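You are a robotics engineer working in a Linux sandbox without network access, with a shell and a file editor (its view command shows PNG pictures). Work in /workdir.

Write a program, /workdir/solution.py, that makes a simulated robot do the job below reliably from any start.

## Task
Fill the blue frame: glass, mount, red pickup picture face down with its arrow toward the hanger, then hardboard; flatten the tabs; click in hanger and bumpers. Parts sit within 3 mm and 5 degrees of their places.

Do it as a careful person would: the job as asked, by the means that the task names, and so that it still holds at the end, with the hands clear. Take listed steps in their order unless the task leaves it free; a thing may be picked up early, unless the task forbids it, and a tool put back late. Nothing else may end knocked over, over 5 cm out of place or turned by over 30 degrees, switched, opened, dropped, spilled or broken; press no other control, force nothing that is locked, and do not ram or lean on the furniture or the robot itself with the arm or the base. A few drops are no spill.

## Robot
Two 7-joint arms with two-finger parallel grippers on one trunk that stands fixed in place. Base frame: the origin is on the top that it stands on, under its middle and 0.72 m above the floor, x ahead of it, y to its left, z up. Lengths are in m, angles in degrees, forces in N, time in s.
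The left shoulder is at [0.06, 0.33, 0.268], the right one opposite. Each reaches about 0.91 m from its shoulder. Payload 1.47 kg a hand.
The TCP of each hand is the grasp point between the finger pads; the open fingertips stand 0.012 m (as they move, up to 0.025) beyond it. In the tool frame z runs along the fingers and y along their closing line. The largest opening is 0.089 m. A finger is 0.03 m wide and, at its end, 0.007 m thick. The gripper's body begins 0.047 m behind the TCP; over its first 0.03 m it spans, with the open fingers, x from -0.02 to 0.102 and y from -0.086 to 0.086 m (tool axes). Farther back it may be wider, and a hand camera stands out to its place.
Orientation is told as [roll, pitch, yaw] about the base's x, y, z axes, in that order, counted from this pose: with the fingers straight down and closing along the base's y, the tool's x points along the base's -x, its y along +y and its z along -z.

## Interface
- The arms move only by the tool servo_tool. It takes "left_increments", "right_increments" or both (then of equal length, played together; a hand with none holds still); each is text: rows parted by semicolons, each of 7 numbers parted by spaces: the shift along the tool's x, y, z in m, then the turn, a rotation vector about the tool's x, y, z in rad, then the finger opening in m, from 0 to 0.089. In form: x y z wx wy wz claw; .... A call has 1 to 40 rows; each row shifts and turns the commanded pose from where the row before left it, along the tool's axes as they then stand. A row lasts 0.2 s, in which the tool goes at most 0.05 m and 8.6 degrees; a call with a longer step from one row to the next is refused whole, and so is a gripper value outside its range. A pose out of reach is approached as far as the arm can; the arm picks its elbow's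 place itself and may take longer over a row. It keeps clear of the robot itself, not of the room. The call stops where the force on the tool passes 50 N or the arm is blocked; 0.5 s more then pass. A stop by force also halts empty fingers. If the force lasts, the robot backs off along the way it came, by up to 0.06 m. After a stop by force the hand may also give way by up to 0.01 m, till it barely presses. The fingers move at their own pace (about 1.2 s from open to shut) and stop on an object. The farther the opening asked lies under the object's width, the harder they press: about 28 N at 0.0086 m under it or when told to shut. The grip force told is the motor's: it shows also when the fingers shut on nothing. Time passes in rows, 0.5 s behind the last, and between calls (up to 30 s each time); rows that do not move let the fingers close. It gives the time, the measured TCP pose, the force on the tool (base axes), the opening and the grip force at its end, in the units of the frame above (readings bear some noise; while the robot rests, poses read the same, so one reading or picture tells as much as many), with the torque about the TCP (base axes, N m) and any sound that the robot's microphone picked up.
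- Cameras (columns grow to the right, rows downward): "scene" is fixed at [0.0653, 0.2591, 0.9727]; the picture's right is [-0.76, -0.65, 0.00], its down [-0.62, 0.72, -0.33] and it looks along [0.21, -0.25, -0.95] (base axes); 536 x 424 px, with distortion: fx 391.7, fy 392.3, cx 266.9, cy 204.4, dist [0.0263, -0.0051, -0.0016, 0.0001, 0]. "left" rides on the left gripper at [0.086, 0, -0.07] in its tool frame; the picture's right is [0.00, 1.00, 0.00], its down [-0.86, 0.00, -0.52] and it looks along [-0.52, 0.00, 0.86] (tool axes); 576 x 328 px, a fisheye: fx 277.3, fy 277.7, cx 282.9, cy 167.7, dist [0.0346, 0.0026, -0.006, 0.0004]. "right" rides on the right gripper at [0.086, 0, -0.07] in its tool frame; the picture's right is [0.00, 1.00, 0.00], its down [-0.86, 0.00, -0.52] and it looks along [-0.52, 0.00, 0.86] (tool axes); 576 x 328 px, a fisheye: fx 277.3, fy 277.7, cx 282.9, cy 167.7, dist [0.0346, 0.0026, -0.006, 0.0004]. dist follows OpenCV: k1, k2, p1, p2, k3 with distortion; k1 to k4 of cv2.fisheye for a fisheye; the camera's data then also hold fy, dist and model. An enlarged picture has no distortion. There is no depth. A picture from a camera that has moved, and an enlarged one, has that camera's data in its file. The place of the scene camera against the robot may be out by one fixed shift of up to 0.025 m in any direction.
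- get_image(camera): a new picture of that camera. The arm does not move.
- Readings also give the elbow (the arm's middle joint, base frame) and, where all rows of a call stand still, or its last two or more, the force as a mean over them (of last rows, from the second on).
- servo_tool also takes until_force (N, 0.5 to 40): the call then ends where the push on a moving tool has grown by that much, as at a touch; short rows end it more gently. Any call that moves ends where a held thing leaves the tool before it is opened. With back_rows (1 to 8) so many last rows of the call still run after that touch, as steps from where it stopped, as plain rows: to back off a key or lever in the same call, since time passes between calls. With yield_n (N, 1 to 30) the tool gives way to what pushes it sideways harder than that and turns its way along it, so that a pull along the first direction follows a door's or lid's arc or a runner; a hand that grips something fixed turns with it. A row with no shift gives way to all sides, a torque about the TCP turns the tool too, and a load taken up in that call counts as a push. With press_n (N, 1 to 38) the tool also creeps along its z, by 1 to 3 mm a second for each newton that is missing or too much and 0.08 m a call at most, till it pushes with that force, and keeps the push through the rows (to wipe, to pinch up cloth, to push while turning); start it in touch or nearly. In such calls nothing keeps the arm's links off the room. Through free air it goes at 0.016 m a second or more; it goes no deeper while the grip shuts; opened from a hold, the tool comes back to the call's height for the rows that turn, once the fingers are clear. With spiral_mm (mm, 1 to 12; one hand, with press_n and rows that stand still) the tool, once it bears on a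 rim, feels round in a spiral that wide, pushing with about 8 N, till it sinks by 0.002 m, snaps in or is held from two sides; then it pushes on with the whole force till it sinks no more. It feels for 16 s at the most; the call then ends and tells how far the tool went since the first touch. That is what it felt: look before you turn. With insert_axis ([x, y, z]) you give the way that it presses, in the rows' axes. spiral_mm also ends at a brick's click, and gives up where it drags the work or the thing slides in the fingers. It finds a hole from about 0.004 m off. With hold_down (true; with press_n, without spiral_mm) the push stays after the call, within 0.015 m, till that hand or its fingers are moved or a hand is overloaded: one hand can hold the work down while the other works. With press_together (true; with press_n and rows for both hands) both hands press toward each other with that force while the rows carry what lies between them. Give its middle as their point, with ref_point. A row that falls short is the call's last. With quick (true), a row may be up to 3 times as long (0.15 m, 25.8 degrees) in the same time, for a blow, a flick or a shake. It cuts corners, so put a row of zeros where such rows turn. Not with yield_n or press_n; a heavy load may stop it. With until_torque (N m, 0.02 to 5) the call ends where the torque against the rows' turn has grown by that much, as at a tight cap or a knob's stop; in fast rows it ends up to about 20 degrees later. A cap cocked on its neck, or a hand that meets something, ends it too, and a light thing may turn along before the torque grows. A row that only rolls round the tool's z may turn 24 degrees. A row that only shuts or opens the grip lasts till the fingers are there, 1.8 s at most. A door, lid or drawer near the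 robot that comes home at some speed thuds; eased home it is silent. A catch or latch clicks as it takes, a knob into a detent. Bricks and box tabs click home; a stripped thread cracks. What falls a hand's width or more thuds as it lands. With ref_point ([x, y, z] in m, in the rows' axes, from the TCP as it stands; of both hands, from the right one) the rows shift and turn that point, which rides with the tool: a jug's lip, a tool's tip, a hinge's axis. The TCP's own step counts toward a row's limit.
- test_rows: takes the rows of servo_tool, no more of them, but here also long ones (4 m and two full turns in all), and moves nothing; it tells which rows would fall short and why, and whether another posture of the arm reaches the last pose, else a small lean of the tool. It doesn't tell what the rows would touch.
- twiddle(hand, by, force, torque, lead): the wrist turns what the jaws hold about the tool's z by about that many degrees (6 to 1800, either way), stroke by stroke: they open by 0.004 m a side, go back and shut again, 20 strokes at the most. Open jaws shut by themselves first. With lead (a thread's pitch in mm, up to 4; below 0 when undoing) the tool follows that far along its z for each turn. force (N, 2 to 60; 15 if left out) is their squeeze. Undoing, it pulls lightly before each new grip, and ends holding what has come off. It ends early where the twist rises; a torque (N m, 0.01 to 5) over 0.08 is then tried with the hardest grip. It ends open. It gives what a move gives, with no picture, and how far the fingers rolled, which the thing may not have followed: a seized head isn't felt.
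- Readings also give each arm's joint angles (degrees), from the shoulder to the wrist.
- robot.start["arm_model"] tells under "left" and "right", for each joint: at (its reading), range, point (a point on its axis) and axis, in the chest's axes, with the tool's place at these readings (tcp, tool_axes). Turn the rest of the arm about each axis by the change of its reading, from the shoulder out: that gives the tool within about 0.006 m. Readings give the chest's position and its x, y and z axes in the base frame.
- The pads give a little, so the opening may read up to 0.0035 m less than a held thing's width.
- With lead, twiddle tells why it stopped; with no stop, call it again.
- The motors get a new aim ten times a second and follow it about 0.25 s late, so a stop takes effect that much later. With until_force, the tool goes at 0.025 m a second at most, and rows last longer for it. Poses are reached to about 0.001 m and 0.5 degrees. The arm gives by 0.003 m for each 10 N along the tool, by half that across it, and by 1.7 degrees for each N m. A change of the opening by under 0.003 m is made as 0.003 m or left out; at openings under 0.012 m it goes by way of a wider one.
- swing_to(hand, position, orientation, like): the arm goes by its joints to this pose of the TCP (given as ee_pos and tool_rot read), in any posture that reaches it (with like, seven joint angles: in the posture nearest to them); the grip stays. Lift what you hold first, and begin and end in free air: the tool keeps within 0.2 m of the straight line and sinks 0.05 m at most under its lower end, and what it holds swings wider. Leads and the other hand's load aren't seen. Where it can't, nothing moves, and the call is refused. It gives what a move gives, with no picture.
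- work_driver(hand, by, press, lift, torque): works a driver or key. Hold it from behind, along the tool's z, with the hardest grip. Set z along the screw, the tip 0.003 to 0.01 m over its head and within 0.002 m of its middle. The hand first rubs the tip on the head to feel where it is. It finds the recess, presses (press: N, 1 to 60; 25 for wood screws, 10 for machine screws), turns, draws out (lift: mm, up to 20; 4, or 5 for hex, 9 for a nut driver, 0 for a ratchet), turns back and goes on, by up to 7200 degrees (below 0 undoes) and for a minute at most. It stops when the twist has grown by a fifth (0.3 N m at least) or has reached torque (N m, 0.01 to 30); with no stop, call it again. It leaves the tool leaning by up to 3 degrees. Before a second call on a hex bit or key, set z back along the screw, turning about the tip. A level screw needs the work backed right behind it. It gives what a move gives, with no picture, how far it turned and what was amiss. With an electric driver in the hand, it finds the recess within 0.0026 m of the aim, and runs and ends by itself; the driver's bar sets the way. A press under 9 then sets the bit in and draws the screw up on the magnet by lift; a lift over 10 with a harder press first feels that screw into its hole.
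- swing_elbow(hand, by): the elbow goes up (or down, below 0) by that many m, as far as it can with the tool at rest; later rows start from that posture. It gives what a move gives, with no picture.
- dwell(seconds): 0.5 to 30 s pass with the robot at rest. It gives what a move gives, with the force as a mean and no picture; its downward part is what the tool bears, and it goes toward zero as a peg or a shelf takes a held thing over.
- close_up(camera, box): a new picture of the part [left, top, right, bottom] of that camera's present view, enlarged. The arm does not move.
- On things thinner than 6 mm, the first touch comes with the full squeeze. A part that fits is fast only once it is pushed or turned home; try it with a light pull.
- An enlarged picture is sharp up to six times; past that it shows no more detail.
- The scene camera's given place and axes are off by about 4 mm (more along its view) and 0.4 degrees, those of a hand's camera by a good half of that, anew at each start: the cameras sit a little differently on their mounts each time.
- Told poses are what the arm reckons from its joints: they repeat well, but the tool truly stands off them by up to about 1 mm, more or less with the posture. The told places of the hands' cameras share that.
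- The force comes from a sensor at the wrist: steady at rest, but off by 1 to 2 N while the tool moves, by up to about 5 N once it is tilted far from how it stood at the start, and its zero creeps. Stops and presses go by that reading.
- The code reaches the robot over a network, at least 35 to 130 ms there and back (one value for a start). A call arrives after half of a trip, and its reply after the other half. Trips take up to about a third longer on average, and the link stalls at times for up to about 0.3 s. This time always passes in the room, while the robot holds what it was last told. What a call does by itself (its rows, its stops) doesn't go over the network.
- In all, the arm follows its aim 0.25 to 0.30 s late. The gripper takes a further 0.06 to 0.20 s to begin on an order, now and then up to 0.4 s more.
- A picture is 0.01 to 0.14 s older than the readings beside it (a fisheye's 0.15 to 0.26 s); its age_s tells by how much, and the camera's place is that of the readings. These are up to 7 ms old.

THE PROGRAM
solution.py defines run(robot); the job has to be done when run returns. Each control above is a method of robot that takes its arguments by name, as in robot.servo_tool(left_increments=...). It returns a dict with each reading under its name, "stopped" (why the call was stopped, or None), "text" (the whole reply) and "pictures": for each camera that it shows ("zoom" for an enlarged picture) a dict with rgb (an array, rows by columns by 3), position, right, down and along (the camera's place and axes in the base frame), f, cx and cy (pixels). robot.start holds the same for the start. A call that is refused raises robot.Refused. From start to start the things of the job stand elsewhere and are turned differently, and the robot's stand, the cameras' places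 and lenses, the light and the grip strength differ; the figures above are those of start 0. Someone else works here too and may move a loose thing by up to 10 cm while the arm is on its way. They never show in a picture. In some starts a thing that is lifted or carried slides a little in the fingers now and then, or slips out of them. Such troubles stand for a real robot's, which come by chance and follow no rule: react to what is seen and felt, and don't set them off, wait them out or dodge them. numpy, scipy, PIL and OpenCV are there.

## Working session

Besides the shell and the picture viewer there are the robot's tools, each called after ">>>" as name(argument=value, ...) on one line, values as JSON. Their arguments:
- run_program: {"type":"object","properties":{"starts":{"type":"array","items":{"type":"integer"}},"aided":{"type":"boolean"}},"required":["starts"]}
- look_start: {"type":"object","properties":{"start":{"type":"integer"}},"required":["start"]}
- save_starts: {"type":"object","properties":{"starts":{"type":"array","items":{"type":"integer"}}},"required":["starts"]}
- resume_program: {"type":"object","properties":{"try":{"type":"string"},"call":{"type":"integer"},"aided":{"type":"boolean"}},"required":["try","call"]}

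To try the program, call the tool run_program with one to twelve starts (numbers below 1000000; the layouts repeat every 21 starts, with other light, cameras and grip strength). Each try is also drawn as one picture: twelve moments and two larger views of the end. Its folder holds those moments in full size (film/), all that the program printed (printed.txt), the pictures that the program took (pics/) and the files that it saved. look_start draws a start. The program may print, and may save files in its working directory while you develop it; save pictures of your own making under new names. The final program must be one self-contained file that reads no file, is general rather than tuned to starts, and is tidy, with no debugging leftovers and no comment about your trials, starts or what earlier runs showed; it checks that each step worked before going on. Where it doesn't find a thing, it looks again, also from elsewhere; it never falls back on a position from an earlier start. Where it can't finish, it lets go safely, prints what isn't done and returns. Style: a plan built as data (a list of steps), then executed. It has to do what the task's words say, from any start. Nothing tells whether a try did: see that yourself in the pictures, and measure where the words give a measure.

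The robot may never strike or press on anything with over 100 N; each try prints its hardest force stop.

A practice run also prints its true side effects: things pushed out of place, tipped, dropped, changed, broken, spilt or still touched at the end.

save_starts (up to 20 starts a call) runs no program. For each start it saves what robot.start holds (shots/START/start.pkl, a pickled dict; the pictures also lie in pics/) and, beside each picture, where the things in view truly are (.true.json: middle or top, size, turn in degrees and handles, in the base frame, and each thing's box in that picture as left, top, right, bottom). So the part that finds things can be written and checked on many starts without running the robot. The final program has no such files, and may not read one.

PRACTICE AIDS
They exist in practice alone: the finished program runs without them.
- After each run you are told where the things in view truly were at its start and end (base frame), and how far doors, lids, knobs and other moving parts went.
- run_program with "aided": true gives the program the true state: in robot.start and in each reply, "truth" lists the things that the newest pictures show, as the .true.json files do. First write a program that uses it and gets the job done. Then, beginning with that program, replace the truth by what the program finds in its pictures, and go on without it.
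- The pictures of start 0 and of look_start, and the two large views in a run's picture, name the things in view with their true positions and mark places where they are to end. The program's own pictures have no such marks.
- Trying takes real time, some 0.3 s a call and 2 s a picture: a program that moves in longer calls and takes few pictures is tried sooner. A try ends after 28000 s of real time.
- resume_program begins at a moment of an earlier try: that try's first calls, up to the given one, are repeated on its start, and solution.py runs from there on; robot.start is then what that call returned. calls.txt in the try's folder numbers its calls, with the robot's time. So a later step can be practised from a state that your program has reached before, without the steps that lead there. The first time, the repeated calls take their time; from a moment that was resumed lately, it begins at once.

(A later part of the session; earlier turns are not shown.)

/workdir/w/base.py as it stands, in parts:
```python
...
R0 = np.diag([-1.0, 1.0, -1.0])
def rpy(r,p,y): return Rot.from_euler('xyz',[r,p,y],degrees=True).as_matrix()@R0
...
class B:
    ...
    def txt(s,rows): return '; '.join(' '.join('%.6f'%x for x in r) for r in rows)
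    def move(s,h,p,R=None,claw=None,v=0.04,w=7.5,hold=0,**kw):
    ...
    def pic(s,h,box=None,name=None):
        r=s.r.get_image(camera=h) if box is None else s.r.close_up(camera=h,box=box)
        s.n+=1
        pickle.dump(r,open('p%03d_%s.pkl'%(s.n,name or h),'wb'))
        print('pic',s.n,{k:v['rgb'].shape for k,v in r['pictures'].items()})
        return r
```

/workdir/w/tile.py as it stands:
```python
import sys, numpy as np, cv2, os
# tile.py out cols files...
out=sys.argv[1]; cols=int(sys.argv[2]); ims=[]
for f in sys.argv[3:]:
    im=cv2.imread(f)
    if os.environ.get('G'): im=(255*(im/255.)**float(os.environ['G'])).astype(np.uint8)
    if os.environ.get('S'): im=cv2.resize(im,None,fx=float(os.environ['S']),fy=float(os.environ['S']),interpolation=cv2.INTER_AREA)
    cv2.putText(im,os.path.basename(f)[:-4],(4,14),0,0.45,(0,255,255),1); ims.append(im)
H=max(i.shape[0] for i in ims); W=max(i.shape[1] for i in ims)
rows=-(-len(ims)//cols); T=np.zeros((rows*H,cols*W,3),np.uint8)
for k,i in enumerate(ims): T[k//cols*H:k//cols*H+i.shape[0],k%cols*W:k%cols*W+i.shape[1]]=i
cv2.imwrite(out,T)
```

View /workdir/w/t.png

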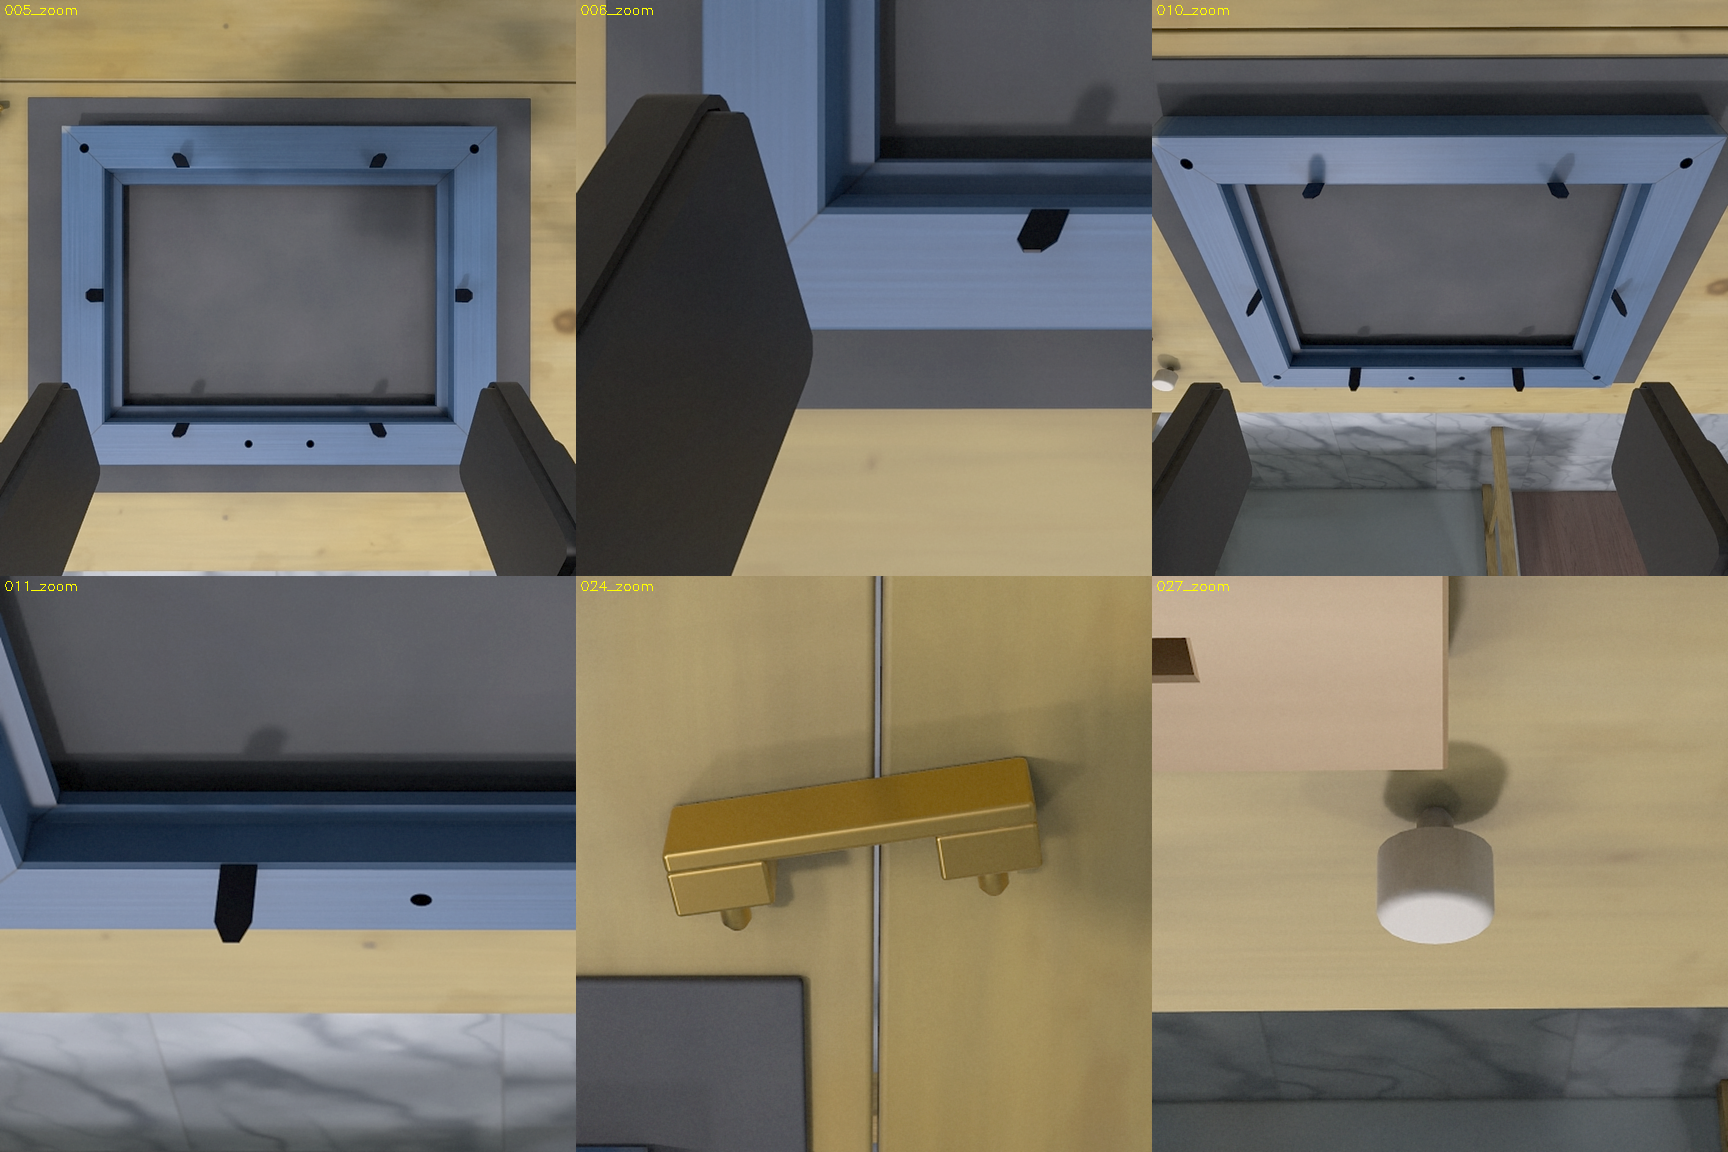

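View /workdir/w/t2.png

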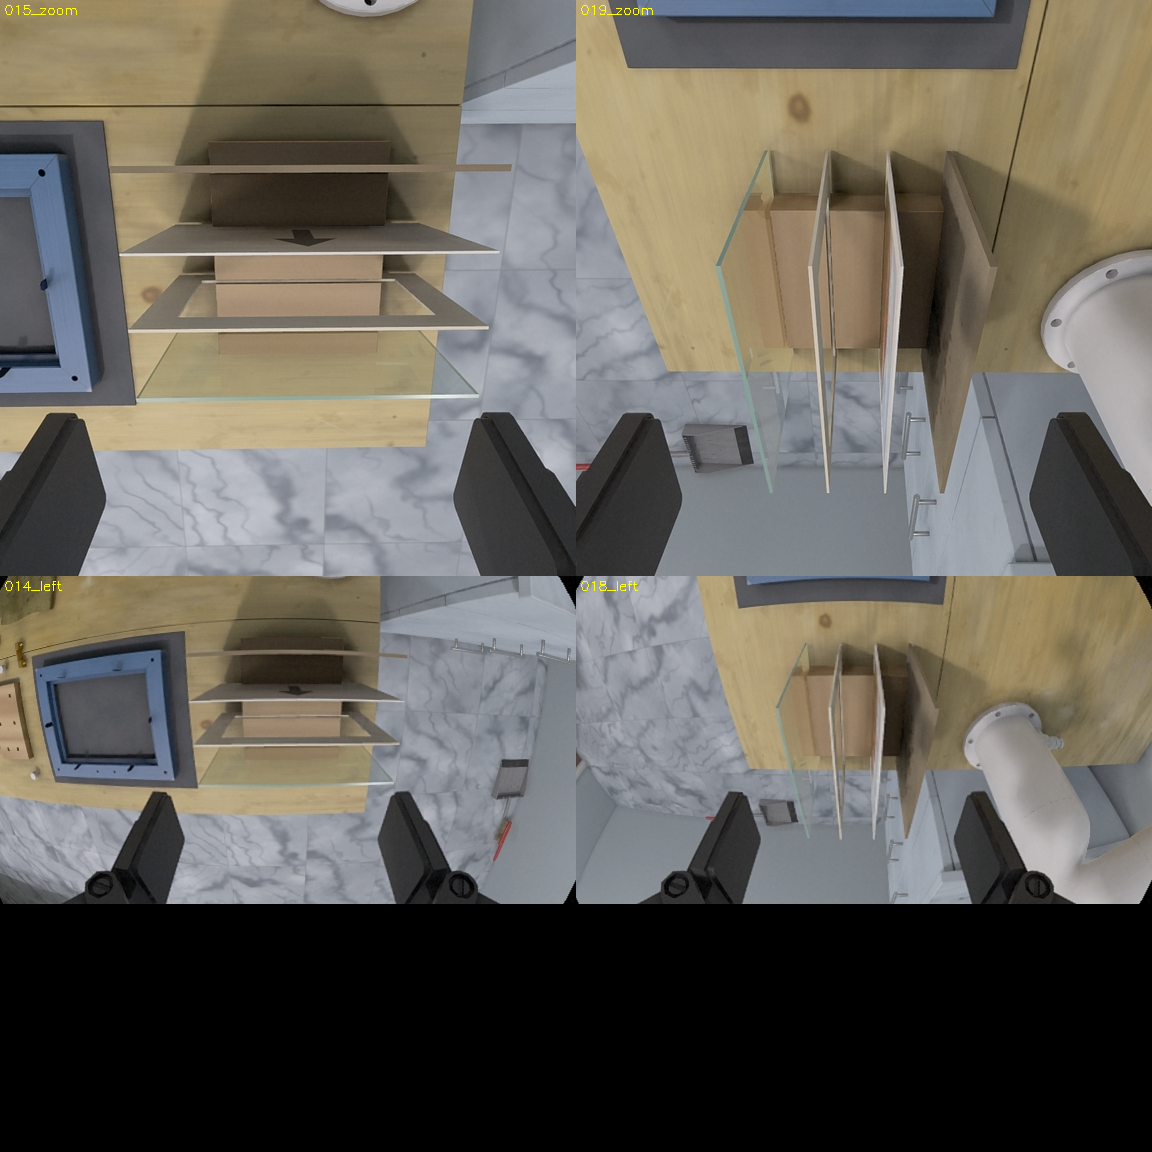

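```bash
cd /workdir; cat > w/e2.py <<'E'
def run(robot):
    b=B(robot)
    b.move('left',[0.36,0.25,0.3])
    b.move('right',[0.45,-0.2,0.3])
    b.move('right',[0.45,-0.1,0.3],rpy(0,-70,110))
    b.pic('right')
    b.move('right',[0.45,-0.1,0.2],rpy(0,-50,130))
    b.pic('right')
    b.move('right',[0.45,-0.1,0.4],rpy(0,-90,120))
    b.pic('right')
    b.move('right',[0.42,-0.25,0.3],rpy(0,0,0))
    b.move('left',[0.45,0.1,0.3],rpy(0,-70,-110))
    b.pic('left')
    b.move('left',[0.45,0.1,0.2],rpy(0,-50,-130))
    b.pic('left')
    b.move('left',[0.45,0.1,0.4],rpy(0,-90,-120))
    b.pic('left')
    b.move('left',[0.36,0.25,0.3],rpy(0,0,0))
    b.move('left',[0.36,0.25,0.3],rpy(0,0,90))
    b.move('left',[0.36,0.35,0.3],rpy(0,-60,90))
    b.pic('left')
    b.move('left',[0.36,0.55,0.3],rpy(0,-60,100))
    b.pic('left')
E
cat w/base.py w/e2.py > solution.py
```

```text
(no output)
```

>>> run_program(starts=[4], aided=true)

```text
start 4: the program ran to its end; ended at 23 s after 21 calls; force stops 0; side effects: none; picture: runs/005_start4/film.png
truly, at the start (base frame, m): blue frame middle [0.295, 0.01, 0.011], turned 90.0 degrees; glass pane middle [0.332, 0.285, 0.069], turned 90.0 degrees; window mount middle [0.294, 0.285, 0.069], turned 90.0 degrees; red pickup picture middle [0.256, 0.285, 0.069], turned 90.0 degrees; small hardboard back middle [0.218, 0.285, 0.069], turned 90.0 degrees; wall bumper middle [0.389, -0.174, 0.008], turned -91.0 degrees; wall bumper middle [0.146, -0.228, 0.008], turned 132.0 degrees; wall bumper middle [0.194, -0.208, 0.008], turned -108.0 degrees; wall bumper middle [0.187, -0.254, 0.008], turned 74.0 degrees; brass hanger middle [0.178, -0.151, 0.006], turned 9.0 degrees; left steel tab middle [0.295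, -0.083, 0.026], turned to 100.0 degrees (shut 0.0, open 100.0); right steel tab middle [0.295, 0.103, 0.026], turned to 100.0 degrees (shut 0.0, open 100.0); far left steel tab middle [0.227, -0.04, 0.026], turned to 100.0 degrees (shut 0.0, open 100.0); far right steel tab middle [0.227, 0.06, 0.026], turned to 100.0 degrees (shut 0.0, open 100.0); scrap tray middle [0.29, -0.5, 0.013], turned 90.0 degrees
truly, at the end (base frame, m): blue frame middle [0.295, 0.01, 0.011], turned 90.0 degrees; glass pane middle [0.332, 0.285, 0.069], turned 90.0 degrees; window mount middle [0.294, 0.285, 0.069], turned 90.0 degrees; red pickup picture middle [0.256, 0.285, 0.069], turned 90.0 degrees; small hardboard back middle [0.218, 0.285, 0.069], turned 90.0 degrees; wall bumper middle [0.389, -0.174, 0.008], turned -91.0 degrees; wall bumper middle [0.146, -0.228, 0.008], turned 132.0 degrees; wall bumper middle [0.194, -0.208, 0.008], turned -108.0 degrees; wall bumper middle [0.187, -0.254, 0.008], turned 74.0 degrees; brass hanger middle [0.178, -0.151, 0.006], turned 9.0 degrees; spray bottle trigger middle [0.013, 0.598, 0.365], turned to -0.0 degrees (shut 0.0, open 20.0); spray bottle middle [-0.021, 0.61, 0.275], turned 161.0 degrees; far left steel tab middle [0.227, -0.04, 0.026], turned to 100.0 degrees (shut 0.0, open 100.0); scrap tray middle [0.29, -0.5, 0.013], turned 90.0 degrees
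truly, parts that move: left steel tab turns from 0 (shut) to 100 (open) degrees: 100 at the start, 100 to 100 on the way, 100 at the end; right steel tab turns from 0 (shut) to 100 (open) degrees: 100 at the start, 100 to 100 on the way, 100 at the end; far left steel tab turns from 0 (shut) to 100 (open) degrees: 100 at the start, 100 to 100 on the way, 100 at the end; far right steel tab turns from 0 (shut) to 100 (open) degrees: 100 at the start, 100 to 100 on the way, 100 at the end; spray bottle trigger turns from 0 (shut) to 20 (open) degrees: -0 at the start, -0 to -0 on the way, -0 at the end
 59.43 F [-0.2, -0.4, 0.0] w 0.0887 q [119.7, -115.7, -53.6, 130.8, -69.5, 87.3, -175.3] t 6.1 None
pic 2 {'right': (328, 576, 3)}
solution.py:54: UserWarning: Gimbal lock detected. Setting third angle to zero since it is not possible to uniquely determine all angles.
  b.move('right',[0.45,-0.1,0.4],rpy(0,-90,120))
move right [ 0.45 -0.1   0.4 ] [120. -90.   0.] err [ -1.2 -32.9 -99.1] 60.52 F [0.0, -0.4, 0.1] w 0.0887 q [119.8, -115.6, -53.5, 130.9, -69.5, 87.2, -175.1] t 7.0 None
pic 3 {'right': (328, 576, 3)}
move right [ 0.42 -0.25  0.3 ] [0. 0. 0.] err [0.2 0.2 0.6] 0.22 F [0.0, 0.0, 0.1] w 0.0887 q [107.9, -68.3, -53.9, 120.9, -51.6, 106.2, -118.6] t 9.9 None
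move left [0.45 0.1  0.3 ] [  -0.  -70. -110.] err [-71.4 119.1  -0.8] 99.38 F [-0.1, 0.5, 0.3] w 0.0887 q [62.9, -48.9, -37.7, 139.9, -20.6, 69.3, -161.4] t 11.4 stopped in row 5 (left hand): the arm was blocked (forearm on something outside); the commanded pose is now the measured one
pic 4 {'left': (328, 576, 3)}
move left [0.45 0.1  0.2 ] [   0.  -50. -130.] err [-68.  115.4 108.3] 109.65 F [0.0, 0.3, 0.4] w 0.0887 q [64.4, -48.2, -37.8, 138.0, -20.6, 70.4, -162.3] t 13.2 stopped in row 2 (left hand): the arm was blocked (forearm on something outside); the commanded pose is now the measured one
pic 5 {'left': (328, 576, 3)}
solution.py:61: UserWarning: Gimbal lock detected. Setting third angle to zero since it is not possible to uniquely determine all angles.
  b.move('left',[0.45,0.1,0.4],rpy(0,-90,-120))
move left [0.45 0.1  0.4 ] [-120.  -90.    0.] err [-66.5 113.5 -90.1] 111.58 F [0.2, 0.3, 0.6] w 0.0887 q [66.0, -49.6, -39.0, 138.1, -21.5, 69.8, -162.8] t 14.2 stopped in row 2 (left hand): the arm was blocked (forearm on something outside); the commanded pose is now the measured one
pic 6 {'left': (328, 576, 3)}
move left [0.36 0.25 0.3 ] [0. 0. 0.] err [ 0.5 -0.2  0.1] 0.36 F [0.2, 0.2, 0.9] w 0.0887 q [58.1, -40.9, -31.4, 134.4, -20.3, 82.3, -143.7] t 15.8 None
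move left [0.36 0.25 0.3 ] [ 0.  0. 90.] err [ 0.2 -0.2 -0.8] 0.25 F [0.3, 0.0, 0.5] w 0.0887 q [35.1, -34.5, -15.5, 134.9, -8.7, 78.9, -66.1] t 18.8 None
move left [0.36 0.35 0.3 ] [  0. -60.  90.] err [1.3 0.3 0.3] 0.22 F [0.1, -0.1, 0.8] w 0.0887 q [29.7, -18.4, 4.2, 136.8, -46.1, 99.9, -48.6] t 21.2 None
pic 7 {'left': (328, 576, 3)}
move left [0.36 0.55 0.3 ] [  0. -60. 100.] err [-1.  -0.1  0.6] 0.34 F [-0.1, -0.3, 0.5] w 0.0887 q [16.3, -24.2, -16.7, 142.2, -64.6, 87.5, -57.9] t 23.0 None
pic 8 {'left': (328, 576, 3)}
```

```bash
cd /workdir/runs/005_start4; cut -c1-250 printed.txt | head -8; cd pics; G=0.7 python3 ../../../w/tile.py /workdir/w/t.png 2 $(ls 0*_right.png 0*_left.png | grep -v 000_ | sort | sed -n '1p;3p;7p;8p')
```

```text
move left [0.36 0.25 0.3 ] [0. 0. 0.] err [-0.4  0.2 -0.4] 0.1 F [0.4, 0.3, 0.3] w 0.0887 q [56.5, -40.3, -30.5, 134.5, -19.3, 82.1, -145.0] t 1.2 None
move right [ 0.45 -0.2   0.3 ] [0.  0.  0.1] err [-0.3 -0.5  0.6] 0.1 F [0.1, -0.2, 0.2] w 0.0887 q [80.6, -24.0, -52.2, 118.3, -19.2, 77.6, -145.0] t 2.2 None
move right [ 0.45 -0.1   0.3 ] [  0. -70. 110.] err [  0.  -34.6  -0.2] 44.04 F [-0.5, -0.4, 0.6] w 0.0887 q [119.7, -115.8, -53.5, 130.7, -69.6, 87.5, -175.4] t 5.3 None
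pic 1 {'right': (328, 576, 3)}
move right [ 0.45 -0.1   0.2 ] [  0. -50. 130.] err [ -0.3 -34.3  99.8] 59.43 F [-0.2, -0.4, 0.0] w 0.0887 q [119.7, -115.7, -53.6, 130.8, -69.5, 87.3, -175.3] t 6.1 None
pic 2 {'right': (328, 576, 3)}
solution.py:54: UserWarning: Gimbal lock detected. Setting third angle to zero since it is not possible to uniquely determine all angles.
  b.move('right',[0.45,-0.1,0.4],rpy(0,-90,120))
```

View /workdir/w/t.png

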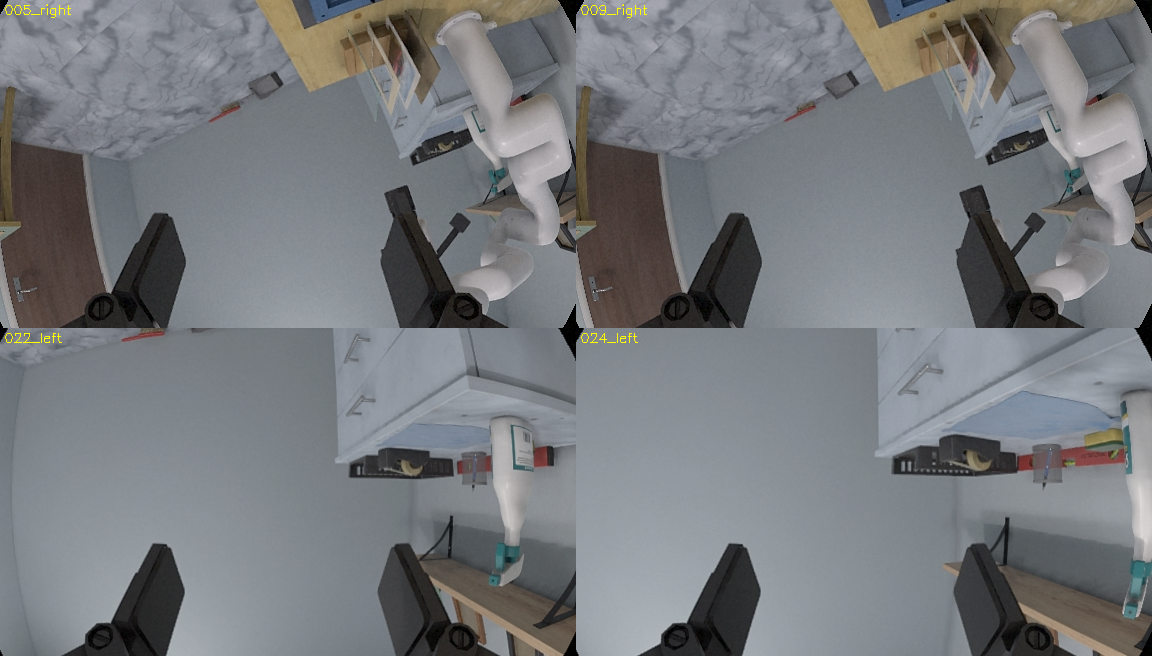

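```bash
cd /workdir; cat > w/kin.py <<'E'
import numpy as np, pickle
from scipy.spatial.transform import Rotation as Rot
D=pickle.load(open('/workdir/shots/0/start.pkl','rb'))
AM=D['arm_model']; CH=np.array([0,0,0.268])
def fk(h,q,full=False):
    m=AM[h]; R=np.eye(3); t=np.zeros(3); P=[];A=[]
    for i in range(7):
        a=np.array(m['axis'][i]); a=a/np.linalg.norm(a); p=np.array(m['point'][i])
        P.append(R@p+t+CH); A.append(R@a)
        Ri=Rot.from_rotvec(a*np.radians(q[i]-m['at'][i])).as_matrix()
        t=t+R@(p-Ri@p); R=R@Ri
    tcp=R@np.array(m['tcp'])+t+CH; Rt=R@np.array(m['tool_axes']).T
    return (tcp,Rt,np.array(P),np.array(A)) if full else (tcp,Rt)
if __name__=='__main__':
    np.set_printoptions(precision=3,suppress=True)
    for q in ([63.1,-49,-36,140.4,-19,93.5,-139.3],[62.9,-48.9,-37.7,139.9,-20.6,69.3,-161.4],[66.0,-49.6,-39.0,138.1,-21.5,69.8,-162.8],[60.1,-47.7,-37.5,134.7,-26.7,87.0,-145.6],[69.8, -38.0, -34.6, 131.7, -20.8, 81.9, -135.4],[0]*7):
        t,R,P,A=fk('left',q,True); print(q,t,'\n',P[2],P[3],P[4],A[3])
    t,R,P,A=fk('left',[0]*7,True); print(P,A,R)
    t,R,P,A=fk('right',[0]*7,True); print(P,A,R)
E
python3 w/kin.py
```

```text
[63.1, -49, -36, 140.4, -19, 93.5, -139.3] [0.288 0.269 0.267] 
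 [-0.04   0.527  0.46 ] [0.    0.516 0.492] [0.286 0.314 0.521] [ 0.547  0.71  -0.444]
[62.9, -48.9, -37.7, 139.9, -20.6, 69.3, -161.4] [0.379 0.219 0.3  ] 
 [-0.041  0.527  0.461] [0.    0.517 0.492] [0.292 0.323 0.519] [ 0.521  0.718 -0.461]
[66.0, -49.6, -39.0, 138.1, -21.5, 69.8, -162.8] [0.384 0.213 0.31 ] 
 [-0.031  0.534  0.458] [0.01  0.523 0.489] [0.296 0.323 0.527] [ 0.544  0.689 -0.479]
[60.1, -47.7, -37.5, 134.7, -26.7, 87.0, -145.6] [0.36  0.3   0.299] 
 [-0.048  0.518  0.465] [-0.006  0.51   0.496] [0.299 0.343 0.546] [ 0.484  0.751 -0.45 ]
[69.8, -38.0, -34.6, 131.7, -20.8, 81.9, -135.4] [0.36  0.201 0.3  ] 
 [-0.002  0.499  0.499] [0.037 0.478 0.526] [0.306 0.253 0.547] [ 0.618  0.704 -0.35 ]
[0, 0, 0, 0, 0, 0, 0] [-0.041  0.33   1.15 ] 
 [0.06  0.33  0.561] [0.113 0.33  0.561] [0.035 0.33  0.904] [ 0.  1. -0.]
[[ 0.06   0.33   0.268]
 [ 0.06   0.33   0.268]
 [ 0.06   0.33   0.561]
 [ 0.113  0.33   0.561]
 [ 0.035  0.33   0.904]
 [ 0.035  0.33   0.904]
 [-0.041  0.33   1.001]] [[ 0.  0. -1.]
 [ 0.  1.  0.]
 [-0.  0. -1.]
 [ 0.  1. -0.]
 [-0. -0. -1.]
 [ 0.  1. -0.]
 [-0.  0. -1.]] [[-1.  0.  0.]
 [-0. -1. -0.]
 [ 0. -0.  1.]]
[[ 0.06  -0.33   0.268]
 [ 0.06  -0.33   0.268]
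 [ 0.06  -0.33   0.561]
 [ 0.113 -0.33   0.561]
 [ 0.035 -0.33   0.903]
 [ 0.035 -0.33   0.903]
 [-0.041 -0.33   1.   ]] [[ 0.  0.  1.]
 [-0.  1.  0.]
 [-0. -0.  1.]
 [-0.  1. -0.]
 [-0.  0.  1.]
 [-0.  1. -0.]
 [-0.  0.  1.]] [[-1.  0. -0.]
 [-0. -1.  0.]
 [-0.  0.  1.]]
```

```bash
cd /workdir; cat > w/ana1.py <<'E'
import sys; sys.path.insert(0,'w')
from kin import *
from base import rpy
np.set_printoptions(precision=1,suppress=True,linewidth=150)
def track(h,q,p,R,n=40,W=np.ones(7)):
    q=np.array(q,float); p0,R0_=fk(h,q); rv=Rot.from_matrix(R@R0_.T).as_rotvec()
    for k in range(1,n+1):
        pk=p0+(np.array(p)-p0)*k/n; Rk=Rot.from_rotvec(rv*k/n).as_matrix()@R0_
        for it in range(2):
            t,Q,P,A=fk(h,q,True)
            J=np.vstack([np.cross(A,t-P).T,A.T])
            e=np.r_[pk-t,Rot.from_matrix(Rk@Q.T).as_rotvec()]
            q+=np.degrees(W*np.linalg.lstsq(J*W,e,rcond=None)[0])
    return q
seq=[([60.0, -34.8, -27.9, 132.3, -15.7, 79.6, -140.7],None),
([68.0, 15.1, -31.4, 111.2, 25.3, 83.4, -153.3],([0.3317,0.01,0.1656],(0,31,0))),
([79.6, -19.1, -9.1, 151.8, -24.7, 44.3, -92.0],([0.2158,0.01,0.1476],(0,-15,0))),
([69.8, -38.0, -34.6, 131.7, -20.8, 81.9, -135.4],([0.36,0.2,0.3],(0,0,0))),
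([63.1, -49.0, -36.0, 140.4, -19.0, 93.5, -139.3],None),
([41.5, -38.2, -0.4, 147.0, -8.1, 77.8, -46.6],([0.275,0.1843,0.2416],(0,-10,90))),
([60.1, -47.7, -37.5, 134.7, -26.7, 87.0, -145.6],([0.36,0.3,0.3],(0,0,0)))]
for a,b in zip(seq,seq[1:]):
    if b[1]: print(np.array(b[0]),track('left',a[0],b[1][0],rpy(*b[1][1])))
E
python3 w/ana1.py
cat > w/e3.py <<'E'
def run(robot):
    b=B(robot)
    b.move('right',[0.42,-0.25,0.3],rpy(0,0,0))
    r=robot.swing_to(hand='left',position=[0.4,0.15,0.25],orientation=[0,0,150],like=[28,-20,0,130,0,75,0]); print(r['text']); b.last=r
    b.move('left',[0.4,0.05,0.2],rpy(0,-50,180))
    b.pic('left')
    b.move('left',[0.4,0.05,0.4],rpy(0,-70,180))
    b.pic('left')
    b.move('left',[0.3,0.1,0.2],rpy(0,0,180))
    rows=b.rows('left',[([0.15,0.0,0.03],rpy(0,0,180))]+[([0.15-0.01*i,0.0,0.03],rpy(0,0,180)) for i in range(1,15)],0.03)
    print(len(rows)); r=robot.test_rows(left_increments=b.txt(rows)); print(r['text']); print(r.keys())
    b.move('left',[0.33,0.2,0.25],rpy(0,0,90))
    b.move('left',[0.332,0.275,0.2],rpy(0,0,90),claw=0.026)
    b.pic('left'); b.pic('left',[183,0,383,200])
    b.move('left',[0.332,0.275,0.139],rpy(0,0,90),v=0.01)
    b.pic('left'); b.pic('left',[183,0,383,200])
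    r=b.move('left',[0.332,0.275,0.139],rpy(0,0,90),claw=0.0); print(r['text'])
    b.pic('left')
    r=b.move('left',[0.332,0.275,0.19],rpy(0,0,90),v=0.01,hold=2); print(r['text'])
    b.move('left',[0.332,0.06,0.19],rpy(0,0,90),v=0.02)
    b.pic('left'); b.pic('left',[233,0,333,100])
    r=b.move('left',[0.295-0.066+0.004+0.135*math.sin(math.radians(25)),0.0,0.025+0.135*math.cos(math.radians(25))],rpy(0,25,0)@R0.T@rpy(0,0,90),v=0.02); print(r['text']); print(r['truth'])
    b.pic('left'); b.pic('left',[233,0,333,100])
    b.pic('scene')
E
cat w/base.py w/e3.py > solution.py
```

```text
[  68.    15.1  -31.4  111.2   25.3   83.4 -153.3] [  69.    15.4  -32.5  111.1   25.8   83.6 -153.8]
[ 79.6 -19.1  -9.1 151.8 -24.7  44.3 -92. ] [ 77.4 -18.7  -6.8 151.6 -23.7  44.4 -92.4]
[  69.8  -38.   -34.6  131.7  -20.8   81.9 -135.4] [  70.1  -38.3  -34.8  131.9  -21.    81.7 -135.3]
[ 41.5 -38.2  -0.4 147.   -8.1  77.8 -46.6] [ 42.7 -37.9  -1.5 146.8  -8.6  77.9 -46.2]
[  60.1  -47.7  -37.5  134.7  -26.7   87.  -145.6] [  59.   -47.4  -36.7  134.8  -26.2   86.7 -146.2]
```

>>> run_program(starts=[4], aided=true)

```text
start 4: the program ran to its end; ended at 27 s after 25 calls; force stops 0; side effects: fp glass is still touched; picture: runs/006_start4/film.png
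truly, at the start (base frame, m): blue frame middle [0.295, 0.01, 0.011], turned 90.0 degrees; glass pane middle [0.332, 0.285, 0.069], turned 90.0 degrees; window mount middle [0.294, 0.285, 0.069], turned 90.0 degrees; red pickup picture middle [0.256, 0.285, 0.069], turned 90.0 degrees; small hardboard back middle [0.218, 0.285, 0.069], turned 90.0 degrees; wall bumper middle [0.389, -0.174, 0.008], turned -91.0 degrees; wall bumper middle [0.146, -0.228, 0.008], turned 132.0 degrees; wall bumper middle [0.194, -0.208, 0.008], turned -108.0 degrees; wall bumper middle [0.187, -0.254, 0.008], turned 74.0 degrees; brass hanger middle [0.178, -0.151, 0.006], turned 9.0 degrees; left steel tab middle [0.295, -0.083, 0.026], turned to 100.0 degrees (shut 0.0, open 100.0); right steel tab middle [0.295, 0.103, 0.026], turned to 100.0 degrees (shut 0.0, open 100.0); far left steel tab middle [0.227, -0.04, 0.026], turned to 100.0 degrees (shut 0.0, open 100.0); far right steel tab middle [0.227, 0.06, 0.026], turned to 100.0 degrees (shut 0.0, open 100.0); scrap tray middle [0.29, -0.5, 0.013], turned 90.0 degrees
truly, at the end (base frame, m): blue frame middle [0.295, 0.01, 0.011], turned 90.0 degrees; glass pane middle [0.261, 0.009, 0.085], turned 90.0 degrees; red pickup picture middle [0.256, 0.285, 0.069], turned 90.0 degrees; small hardboard back middle [0.218, 0.285, 0.069], turned 90.0 degrees; wall bumper middle [0.389, -0.174, 0.008], turned -91.0 degrees; wall bumper middle [0.146, -0.228, 0.008], turned 132.0 degrees; wall bumper middle [0.194, -0.208, 0.008], turned -108.0 degrees; wall bumper middle [0.187, -0.254, 0.008], turned 74.0 degrees; brass hanger middle [0.178, -0.151, 0.006], turned 9.0 degrees; far left steel tab middle [0.227, -0.04, 0.026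], turned to 100.0 degrees (shut 0.0, open 100.0); near left steel tab middle [0.363, -0.04, 0.026], turned to 100.0 degrees (shut 0.0, open 100.0); left steel tab middle [0.295, -0.083, 0.026], turned to 100.0 degrees (shut 0.0, open 100.0); far right steel tab middle [0.227, 0.06, 0.026], turned to 100.0 degrees (shut 0.0, open 100.0); near right steel tab middle [0.363, 0.06, 0.026], turned to 100.0 degrees (shut 0.0, open 100.0); right steel tab middle [0.295, 0.103, 0.026], turned to 100.0 degrees (shut 0.0, open 100.0); rag middle [0.005, -0.14, 0.002], its own corners [[0.096, -0.243, 0.001], [0.115, -0.214, 0.003], [-0.101, -0.205, 0.004], [-0.112, -0.21, 0.001]], 50% lying open
truly, parts that move: left steel tab turns from 0 (shut) to 100 (open) degrees: 100 at the start, 100 to 100 on the way, 100 at the end; right steel tab turns from 0 (shut) to 100 (open) degrees: 100 at the start, 100 to 100 on the way, 100 at the end; far left steel tab turns from 0 (shut) to 100 (open) degrees: 100 at the start, 100 to 100 on the way, 100 at the end; far right steel tab turns from 0 (shut) to 100 (open) degrees: 100 at the start, 100 to 100 on the way, 100 at the end; near right steel tab turns from 0 (shut) to 100 (open) degrees: 100 at the start, 100 to 100 on the way, 100 at the end; near left steel tab turns from 0 (shut) to 100 (open) degrees: 100 at the start, 100 to 100 on the way, 100 at the end
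.069], 'size': [0.18, 0.13, 0.002], 'yaw': 90.0, 'tilt': 90, 'foot_top_z': [0.004, 0.134]}, {'name': 'red pickup picture', 'centre': [0.256, 0.285, 0.069], 'size': [0.18, 0.13, 0.001], 'yaw': 90.0, 'tilt': 90, 'foot_top_z': [0.004, 0.134]}, {'name': 'small hardboard back', 'centre': [0.218, 0.285, 0.069], 'size': [0.18, 0.13, 0.003], 'yaw': 90.0, 'tilt': 90, 'foot_top_z': [0.004, 0.134]}, {'name': 'wall bumper', 'centre': [0.389, -0.174, 0.008], 'size': [0.014, 0.014, 0.015], 'yaw': -91.0, 'tilt': 0, 'foot_top_z': [0.0, 0.015]}, {'name': 'wall bumper', 'centre': [0.146, -0.228, 0.008], 'size': [0.014, 0.014, 0.015], 'yaw': 132.0, 'tilt': 0, 'foot_top_z': [0.0, 0.015]}, {'name': 'wall bumper', 'centre': [0.194, -0.208, 0.008], 'size': [0.014, 0.014, 0.015], 'yaw': -108.0, 'tilt': 0, 'foot_top_z': [0.0, 0.015]}, {'name': 'wall bumper', 'centre': [0.187, -0.254, 0.008], 'size': [0.014, 0.014, 0.015], 'yaw': 74.0, 'tilt': 0, 'foot_top_z': [0.0, 0.015]}, {'name': 'brass hanger', 'centre': [0.178, -0.151, 0.006], 'size': [0.044, 0.012, 0.015], 'yaw': 9.0, 'tilt': 90, 'foot_top_z': [0.0, 0.012]}, {'name': 'far left steel tab', 'centre': [0.227, -0.04, 0.026], 'handles': [[0.226, -0.04, 0.032]], 'moves': 'turns', 'axis': [0.0, -1.0, 0.0], 'pivot': [0.229, -0.04, 0.019], 'now': 100.0, 'shut_open': [0.0, 100.0]}, {'name': 'near left steel tab', 'centre': [0.363, -0.04, 0.026], 'handles': [[0.364, -0.04, 0.032]], 'moves': 'turns', 'axis': [0.0, 1.0, 0.0], 'pivot': [0.362, -0.04, 0.019], 'now': 100.0, 'shut_open': [0.0, 100.0]}, {'name': 'left steel tab', 'centre': [0.295, -0.083, 0.026], 'handles': [[0.295, -0.084, 0.032]], 'moves': 'turns', 'axis': [1.0, 0.0, 0.0], 'pivot': [0.295, -0.081, 0.019], 'now': 100.0, 'shut_open': [0.0, 100.0]}, {'name': 'far right steel tab', 'centre':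 [0.227, 0.06, 0.026], 'handles': [[0.226, 0.06, 0.032]], 'moves': 'turns', 'axis': [0.0, -1.0, 0.0], 'pivot': [0.228, 0.06, 0.019], 'now': 100.0, 'shut_open': [0.0, 100.0]}, {'name': 'near right steel tab', 'centre': [0.363, 0.06, 0.026], 'handles': [[0.364, 0.06, 0.032]], 'moves': 'turns', 'axis': [0.0, 1.0, 0.0], 'pivot': [0.361, 0.06, 0.019], 'now': 100.0, 'shut_open': [0.0, 100.0]}, {'name': 'right steel tab', 'centre': [0.295, 0.103, 0.026], 'handles': [[0.295, 0.104, 0.032]], 'moves': 'turns', 'axis': [-1.0, 0.0, 0.0], 'pivot': [0.295, 0.102, 0.019], 'now': 100.0, 'shut_open': [0.0, 100.0]}]
pic 10 {'left': (328, 576, 3)}
pic 11 {'zoom': (576, 576, 3)}
pic 12 {'scene': (424, 536, 3)}
```

```bash
cd /workdir/runs/006_start4; grep -v -E "^(right_|chest|\[\{|left_elbow|left joints|left_joint)" printed.txt | cut -c1-330; cd pics; ls *.png | tr '\n' ' '; G=0.7 python3 ../../../w/tile.py /workdir/w/t.png 2 $(ls 0*_left.png | grep -v 000_ | sort | sed -n '1p;2p;4p;7p');  G=0.7 S=0.8 python3 ../../../w/tile.py /workdir/w/t2.png 4 *zoom.png
```

```text
move right [ 0.42 -0.25  0.3 ] [0. 0. 0.] err [-0.9 -0.4 -0.2] 0.17 F [0.0, -0.1, 0.0] w 0.0887 q [72.9, -35.1, -46.6, 125.3, -25.0, 81.3, -144.1] t 1.2 None
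t: 4.7
left_ee_pos: [0.4006, 0.1497, 0.2504]
left_tool_rot: [-0.1, 0.0, 149.9]
left_contact_force: [-0.1, 0.0, 0.3]
left_ft_torque: [0.0, -0.01, 0.0]
left_grip_width: 0.0887
left_gripper_force: 0.1
move left [0.4  0.05 0.2 ] [  0. -50. 180.] err [-0.5  0.6 -0.8] 0.33 F [-0.1, -0.1, 0.1] w 0.0887 q [30.3, 32.5, -4.6, 82.8, 23.2, 110.8, 24.6] t 6.9 None
pic 1 {'left': (328, 576, 3)}
move left [0.4  0.05 0.4 ] [  0. -70. 180.] err [-0.3  0.9  0.4] 0.58 F [0.1, 0.3, 0.1] w 0.0887 q [19.3, 55.5, 6.7, 26.1, 52.7, 155.7, 63.6] t 9.0 None
pic 2 {'left': (328, 576, 3)}
move left [0.3 0.1 0.2] [  0.   0. 180.] err [-1.2 -1.   1.1] 0.33 F [0.2, -0.3, 0.1] w 0.0887 q [42.3, -25.3, 1.5, 145.9, 0.9, 59.5, 43.5] t 11.7 None
21
left hand would fall short: row 16, 17, 18, 19, 20, 21 (row 16: the arm would meet the robot's body; short by 0.01 m and 0.0 degrees; no clear posture reaches the last pose from here)
dict_keys(['stopped', 'text', 'left hand would fall short', 'truth', 'pictures'])
move left [0.33 0.2  0.25] [ 0.  0. 90.] err [0.6 0.5 0.1] 0.41 F [0.2, -0.1, 0.3] w 0.0887 q [55.4, -38.7, -24.1, 143.9, -15.6, 72.9, -49.6] t 15.0 None
move left [0.332 0.275 0.2  ] [ 0.  0. 90.] err [-1.1 -0.7  0. ] 0.28 F [-0.2, 0.0, 0.5] w 0.0255 q [48.2, -45.1, -32.3, 153.6, -23.8, 68.7, -56.4] t 16.8 None
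pic 3 {'left': (328, 576, 3)}
pic 4 {'zoom': (576, 576, 3)}
move left [0.332 0.275 0.139] [ 0.  0. 90.] err [ 0.3 -0.4  0.2] 0.28 F [0.0, -0.2, 0.2] w 0.0255 q [47.5, -38.9, -37.1, 160.3, -27.1, 55.9, -56.6] t 18.9 None
pic 5 {'left': (328, 576, 3)}
pic 6 {'zoom': (576, 576, 3)}
move left [0.332 0.275 0.139] [ 0.  0. 90.] err [0.1 0.8 0. ] 0.3 F [-0.3, -0.2, 0.9] w 0.002 q [47.2, -39.4, -37.1, 160.7, -27.6, 55.6, -57.0] t 20.4 None
t: 20.4
left_ee_pos: [0.3321, 0.2758, 0.139]
left_tool_rot: [-0.2, 0.1, 89.8]
left_contact_force: [-0.3, -0.2, 0.9]
left_ft_torque: [0.01, 0.1, 0.04]
left_grip_width: 0.002
left_gripper_force: 24.8
pic 7 {'left': (328, 576, 3)}
move left [0.332 0.275 0.19 ] [ 0.  0. 90.] err [ 0.  -0.3 -0.2] 0.3 F [0.4, 0.1, -0.7] w 0.002 q [48.0, -44.3, -33.1, 154.8, -24.4, 66.6, -56.6] t 22.7 None
t: 22.7
left_ee_pos: [0.332, 0.2747, 0.1898]
left_tool_rot: [0.2, 0.1, 90.2]
left_contact_force: [0.4, 0.1, -0.7]
left_mean force: [-0.01, 0.17, -0.59]
left_ft_torque: [-0.03, 0.05, 0.0]
left_grip_width: 0.002
left_gripper_force: 24.6
move left [0.332 0.06  0.19 ] [ 0.  0. 90.] err [-0.7  0.  -1.3] 0.46 F [0.4, 0.0, -0.7] w 0.002 q [67.5, -15.1, -21.5, 138.3, -6.9, 55.9, -39.9] t 25.5 None
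pic 8 {'left': (328, 576, 3)}
pic 9 {'zoom': (576, 576, 3)}
move left [0.2901 0.     0.1474] [25.  0. 90.] err [ 0.5 -0.2  1.2] 0.44 F [0.2, 0.3, -1.2] w 0.002 q [69.1, 6.6, -24.1, 122.9, 21.3, 70.4, -55.9] t 27.3 None
t: 27.3
left_ee_pos: [0.2906, -0.0002, 0.1486]
left_tool_rot: [24.7, 0.3, 90.1]
left_contact_force: [0.2, 0.3, -1.2]
left_ft_torque: [-0.06, -0.01, 0.02]
left_grip_width: 0.002
left_gripper_force: 24.4
pic 10 {'left': (328, 576, 3)}
pic 11 {'zoom': (576, 576, 3)}
pic 12 {'scene': (424, 536, 3)}
000_left.png 000_right.png 000_scene.png 005_left.png 007_left.png 013_left.png 014_zoom.png 016_left.png 017_zoom.png 020_left.png 024_left.png 025_zoom.png 027_left.png 028_zoom.png 029_scene.png 
```

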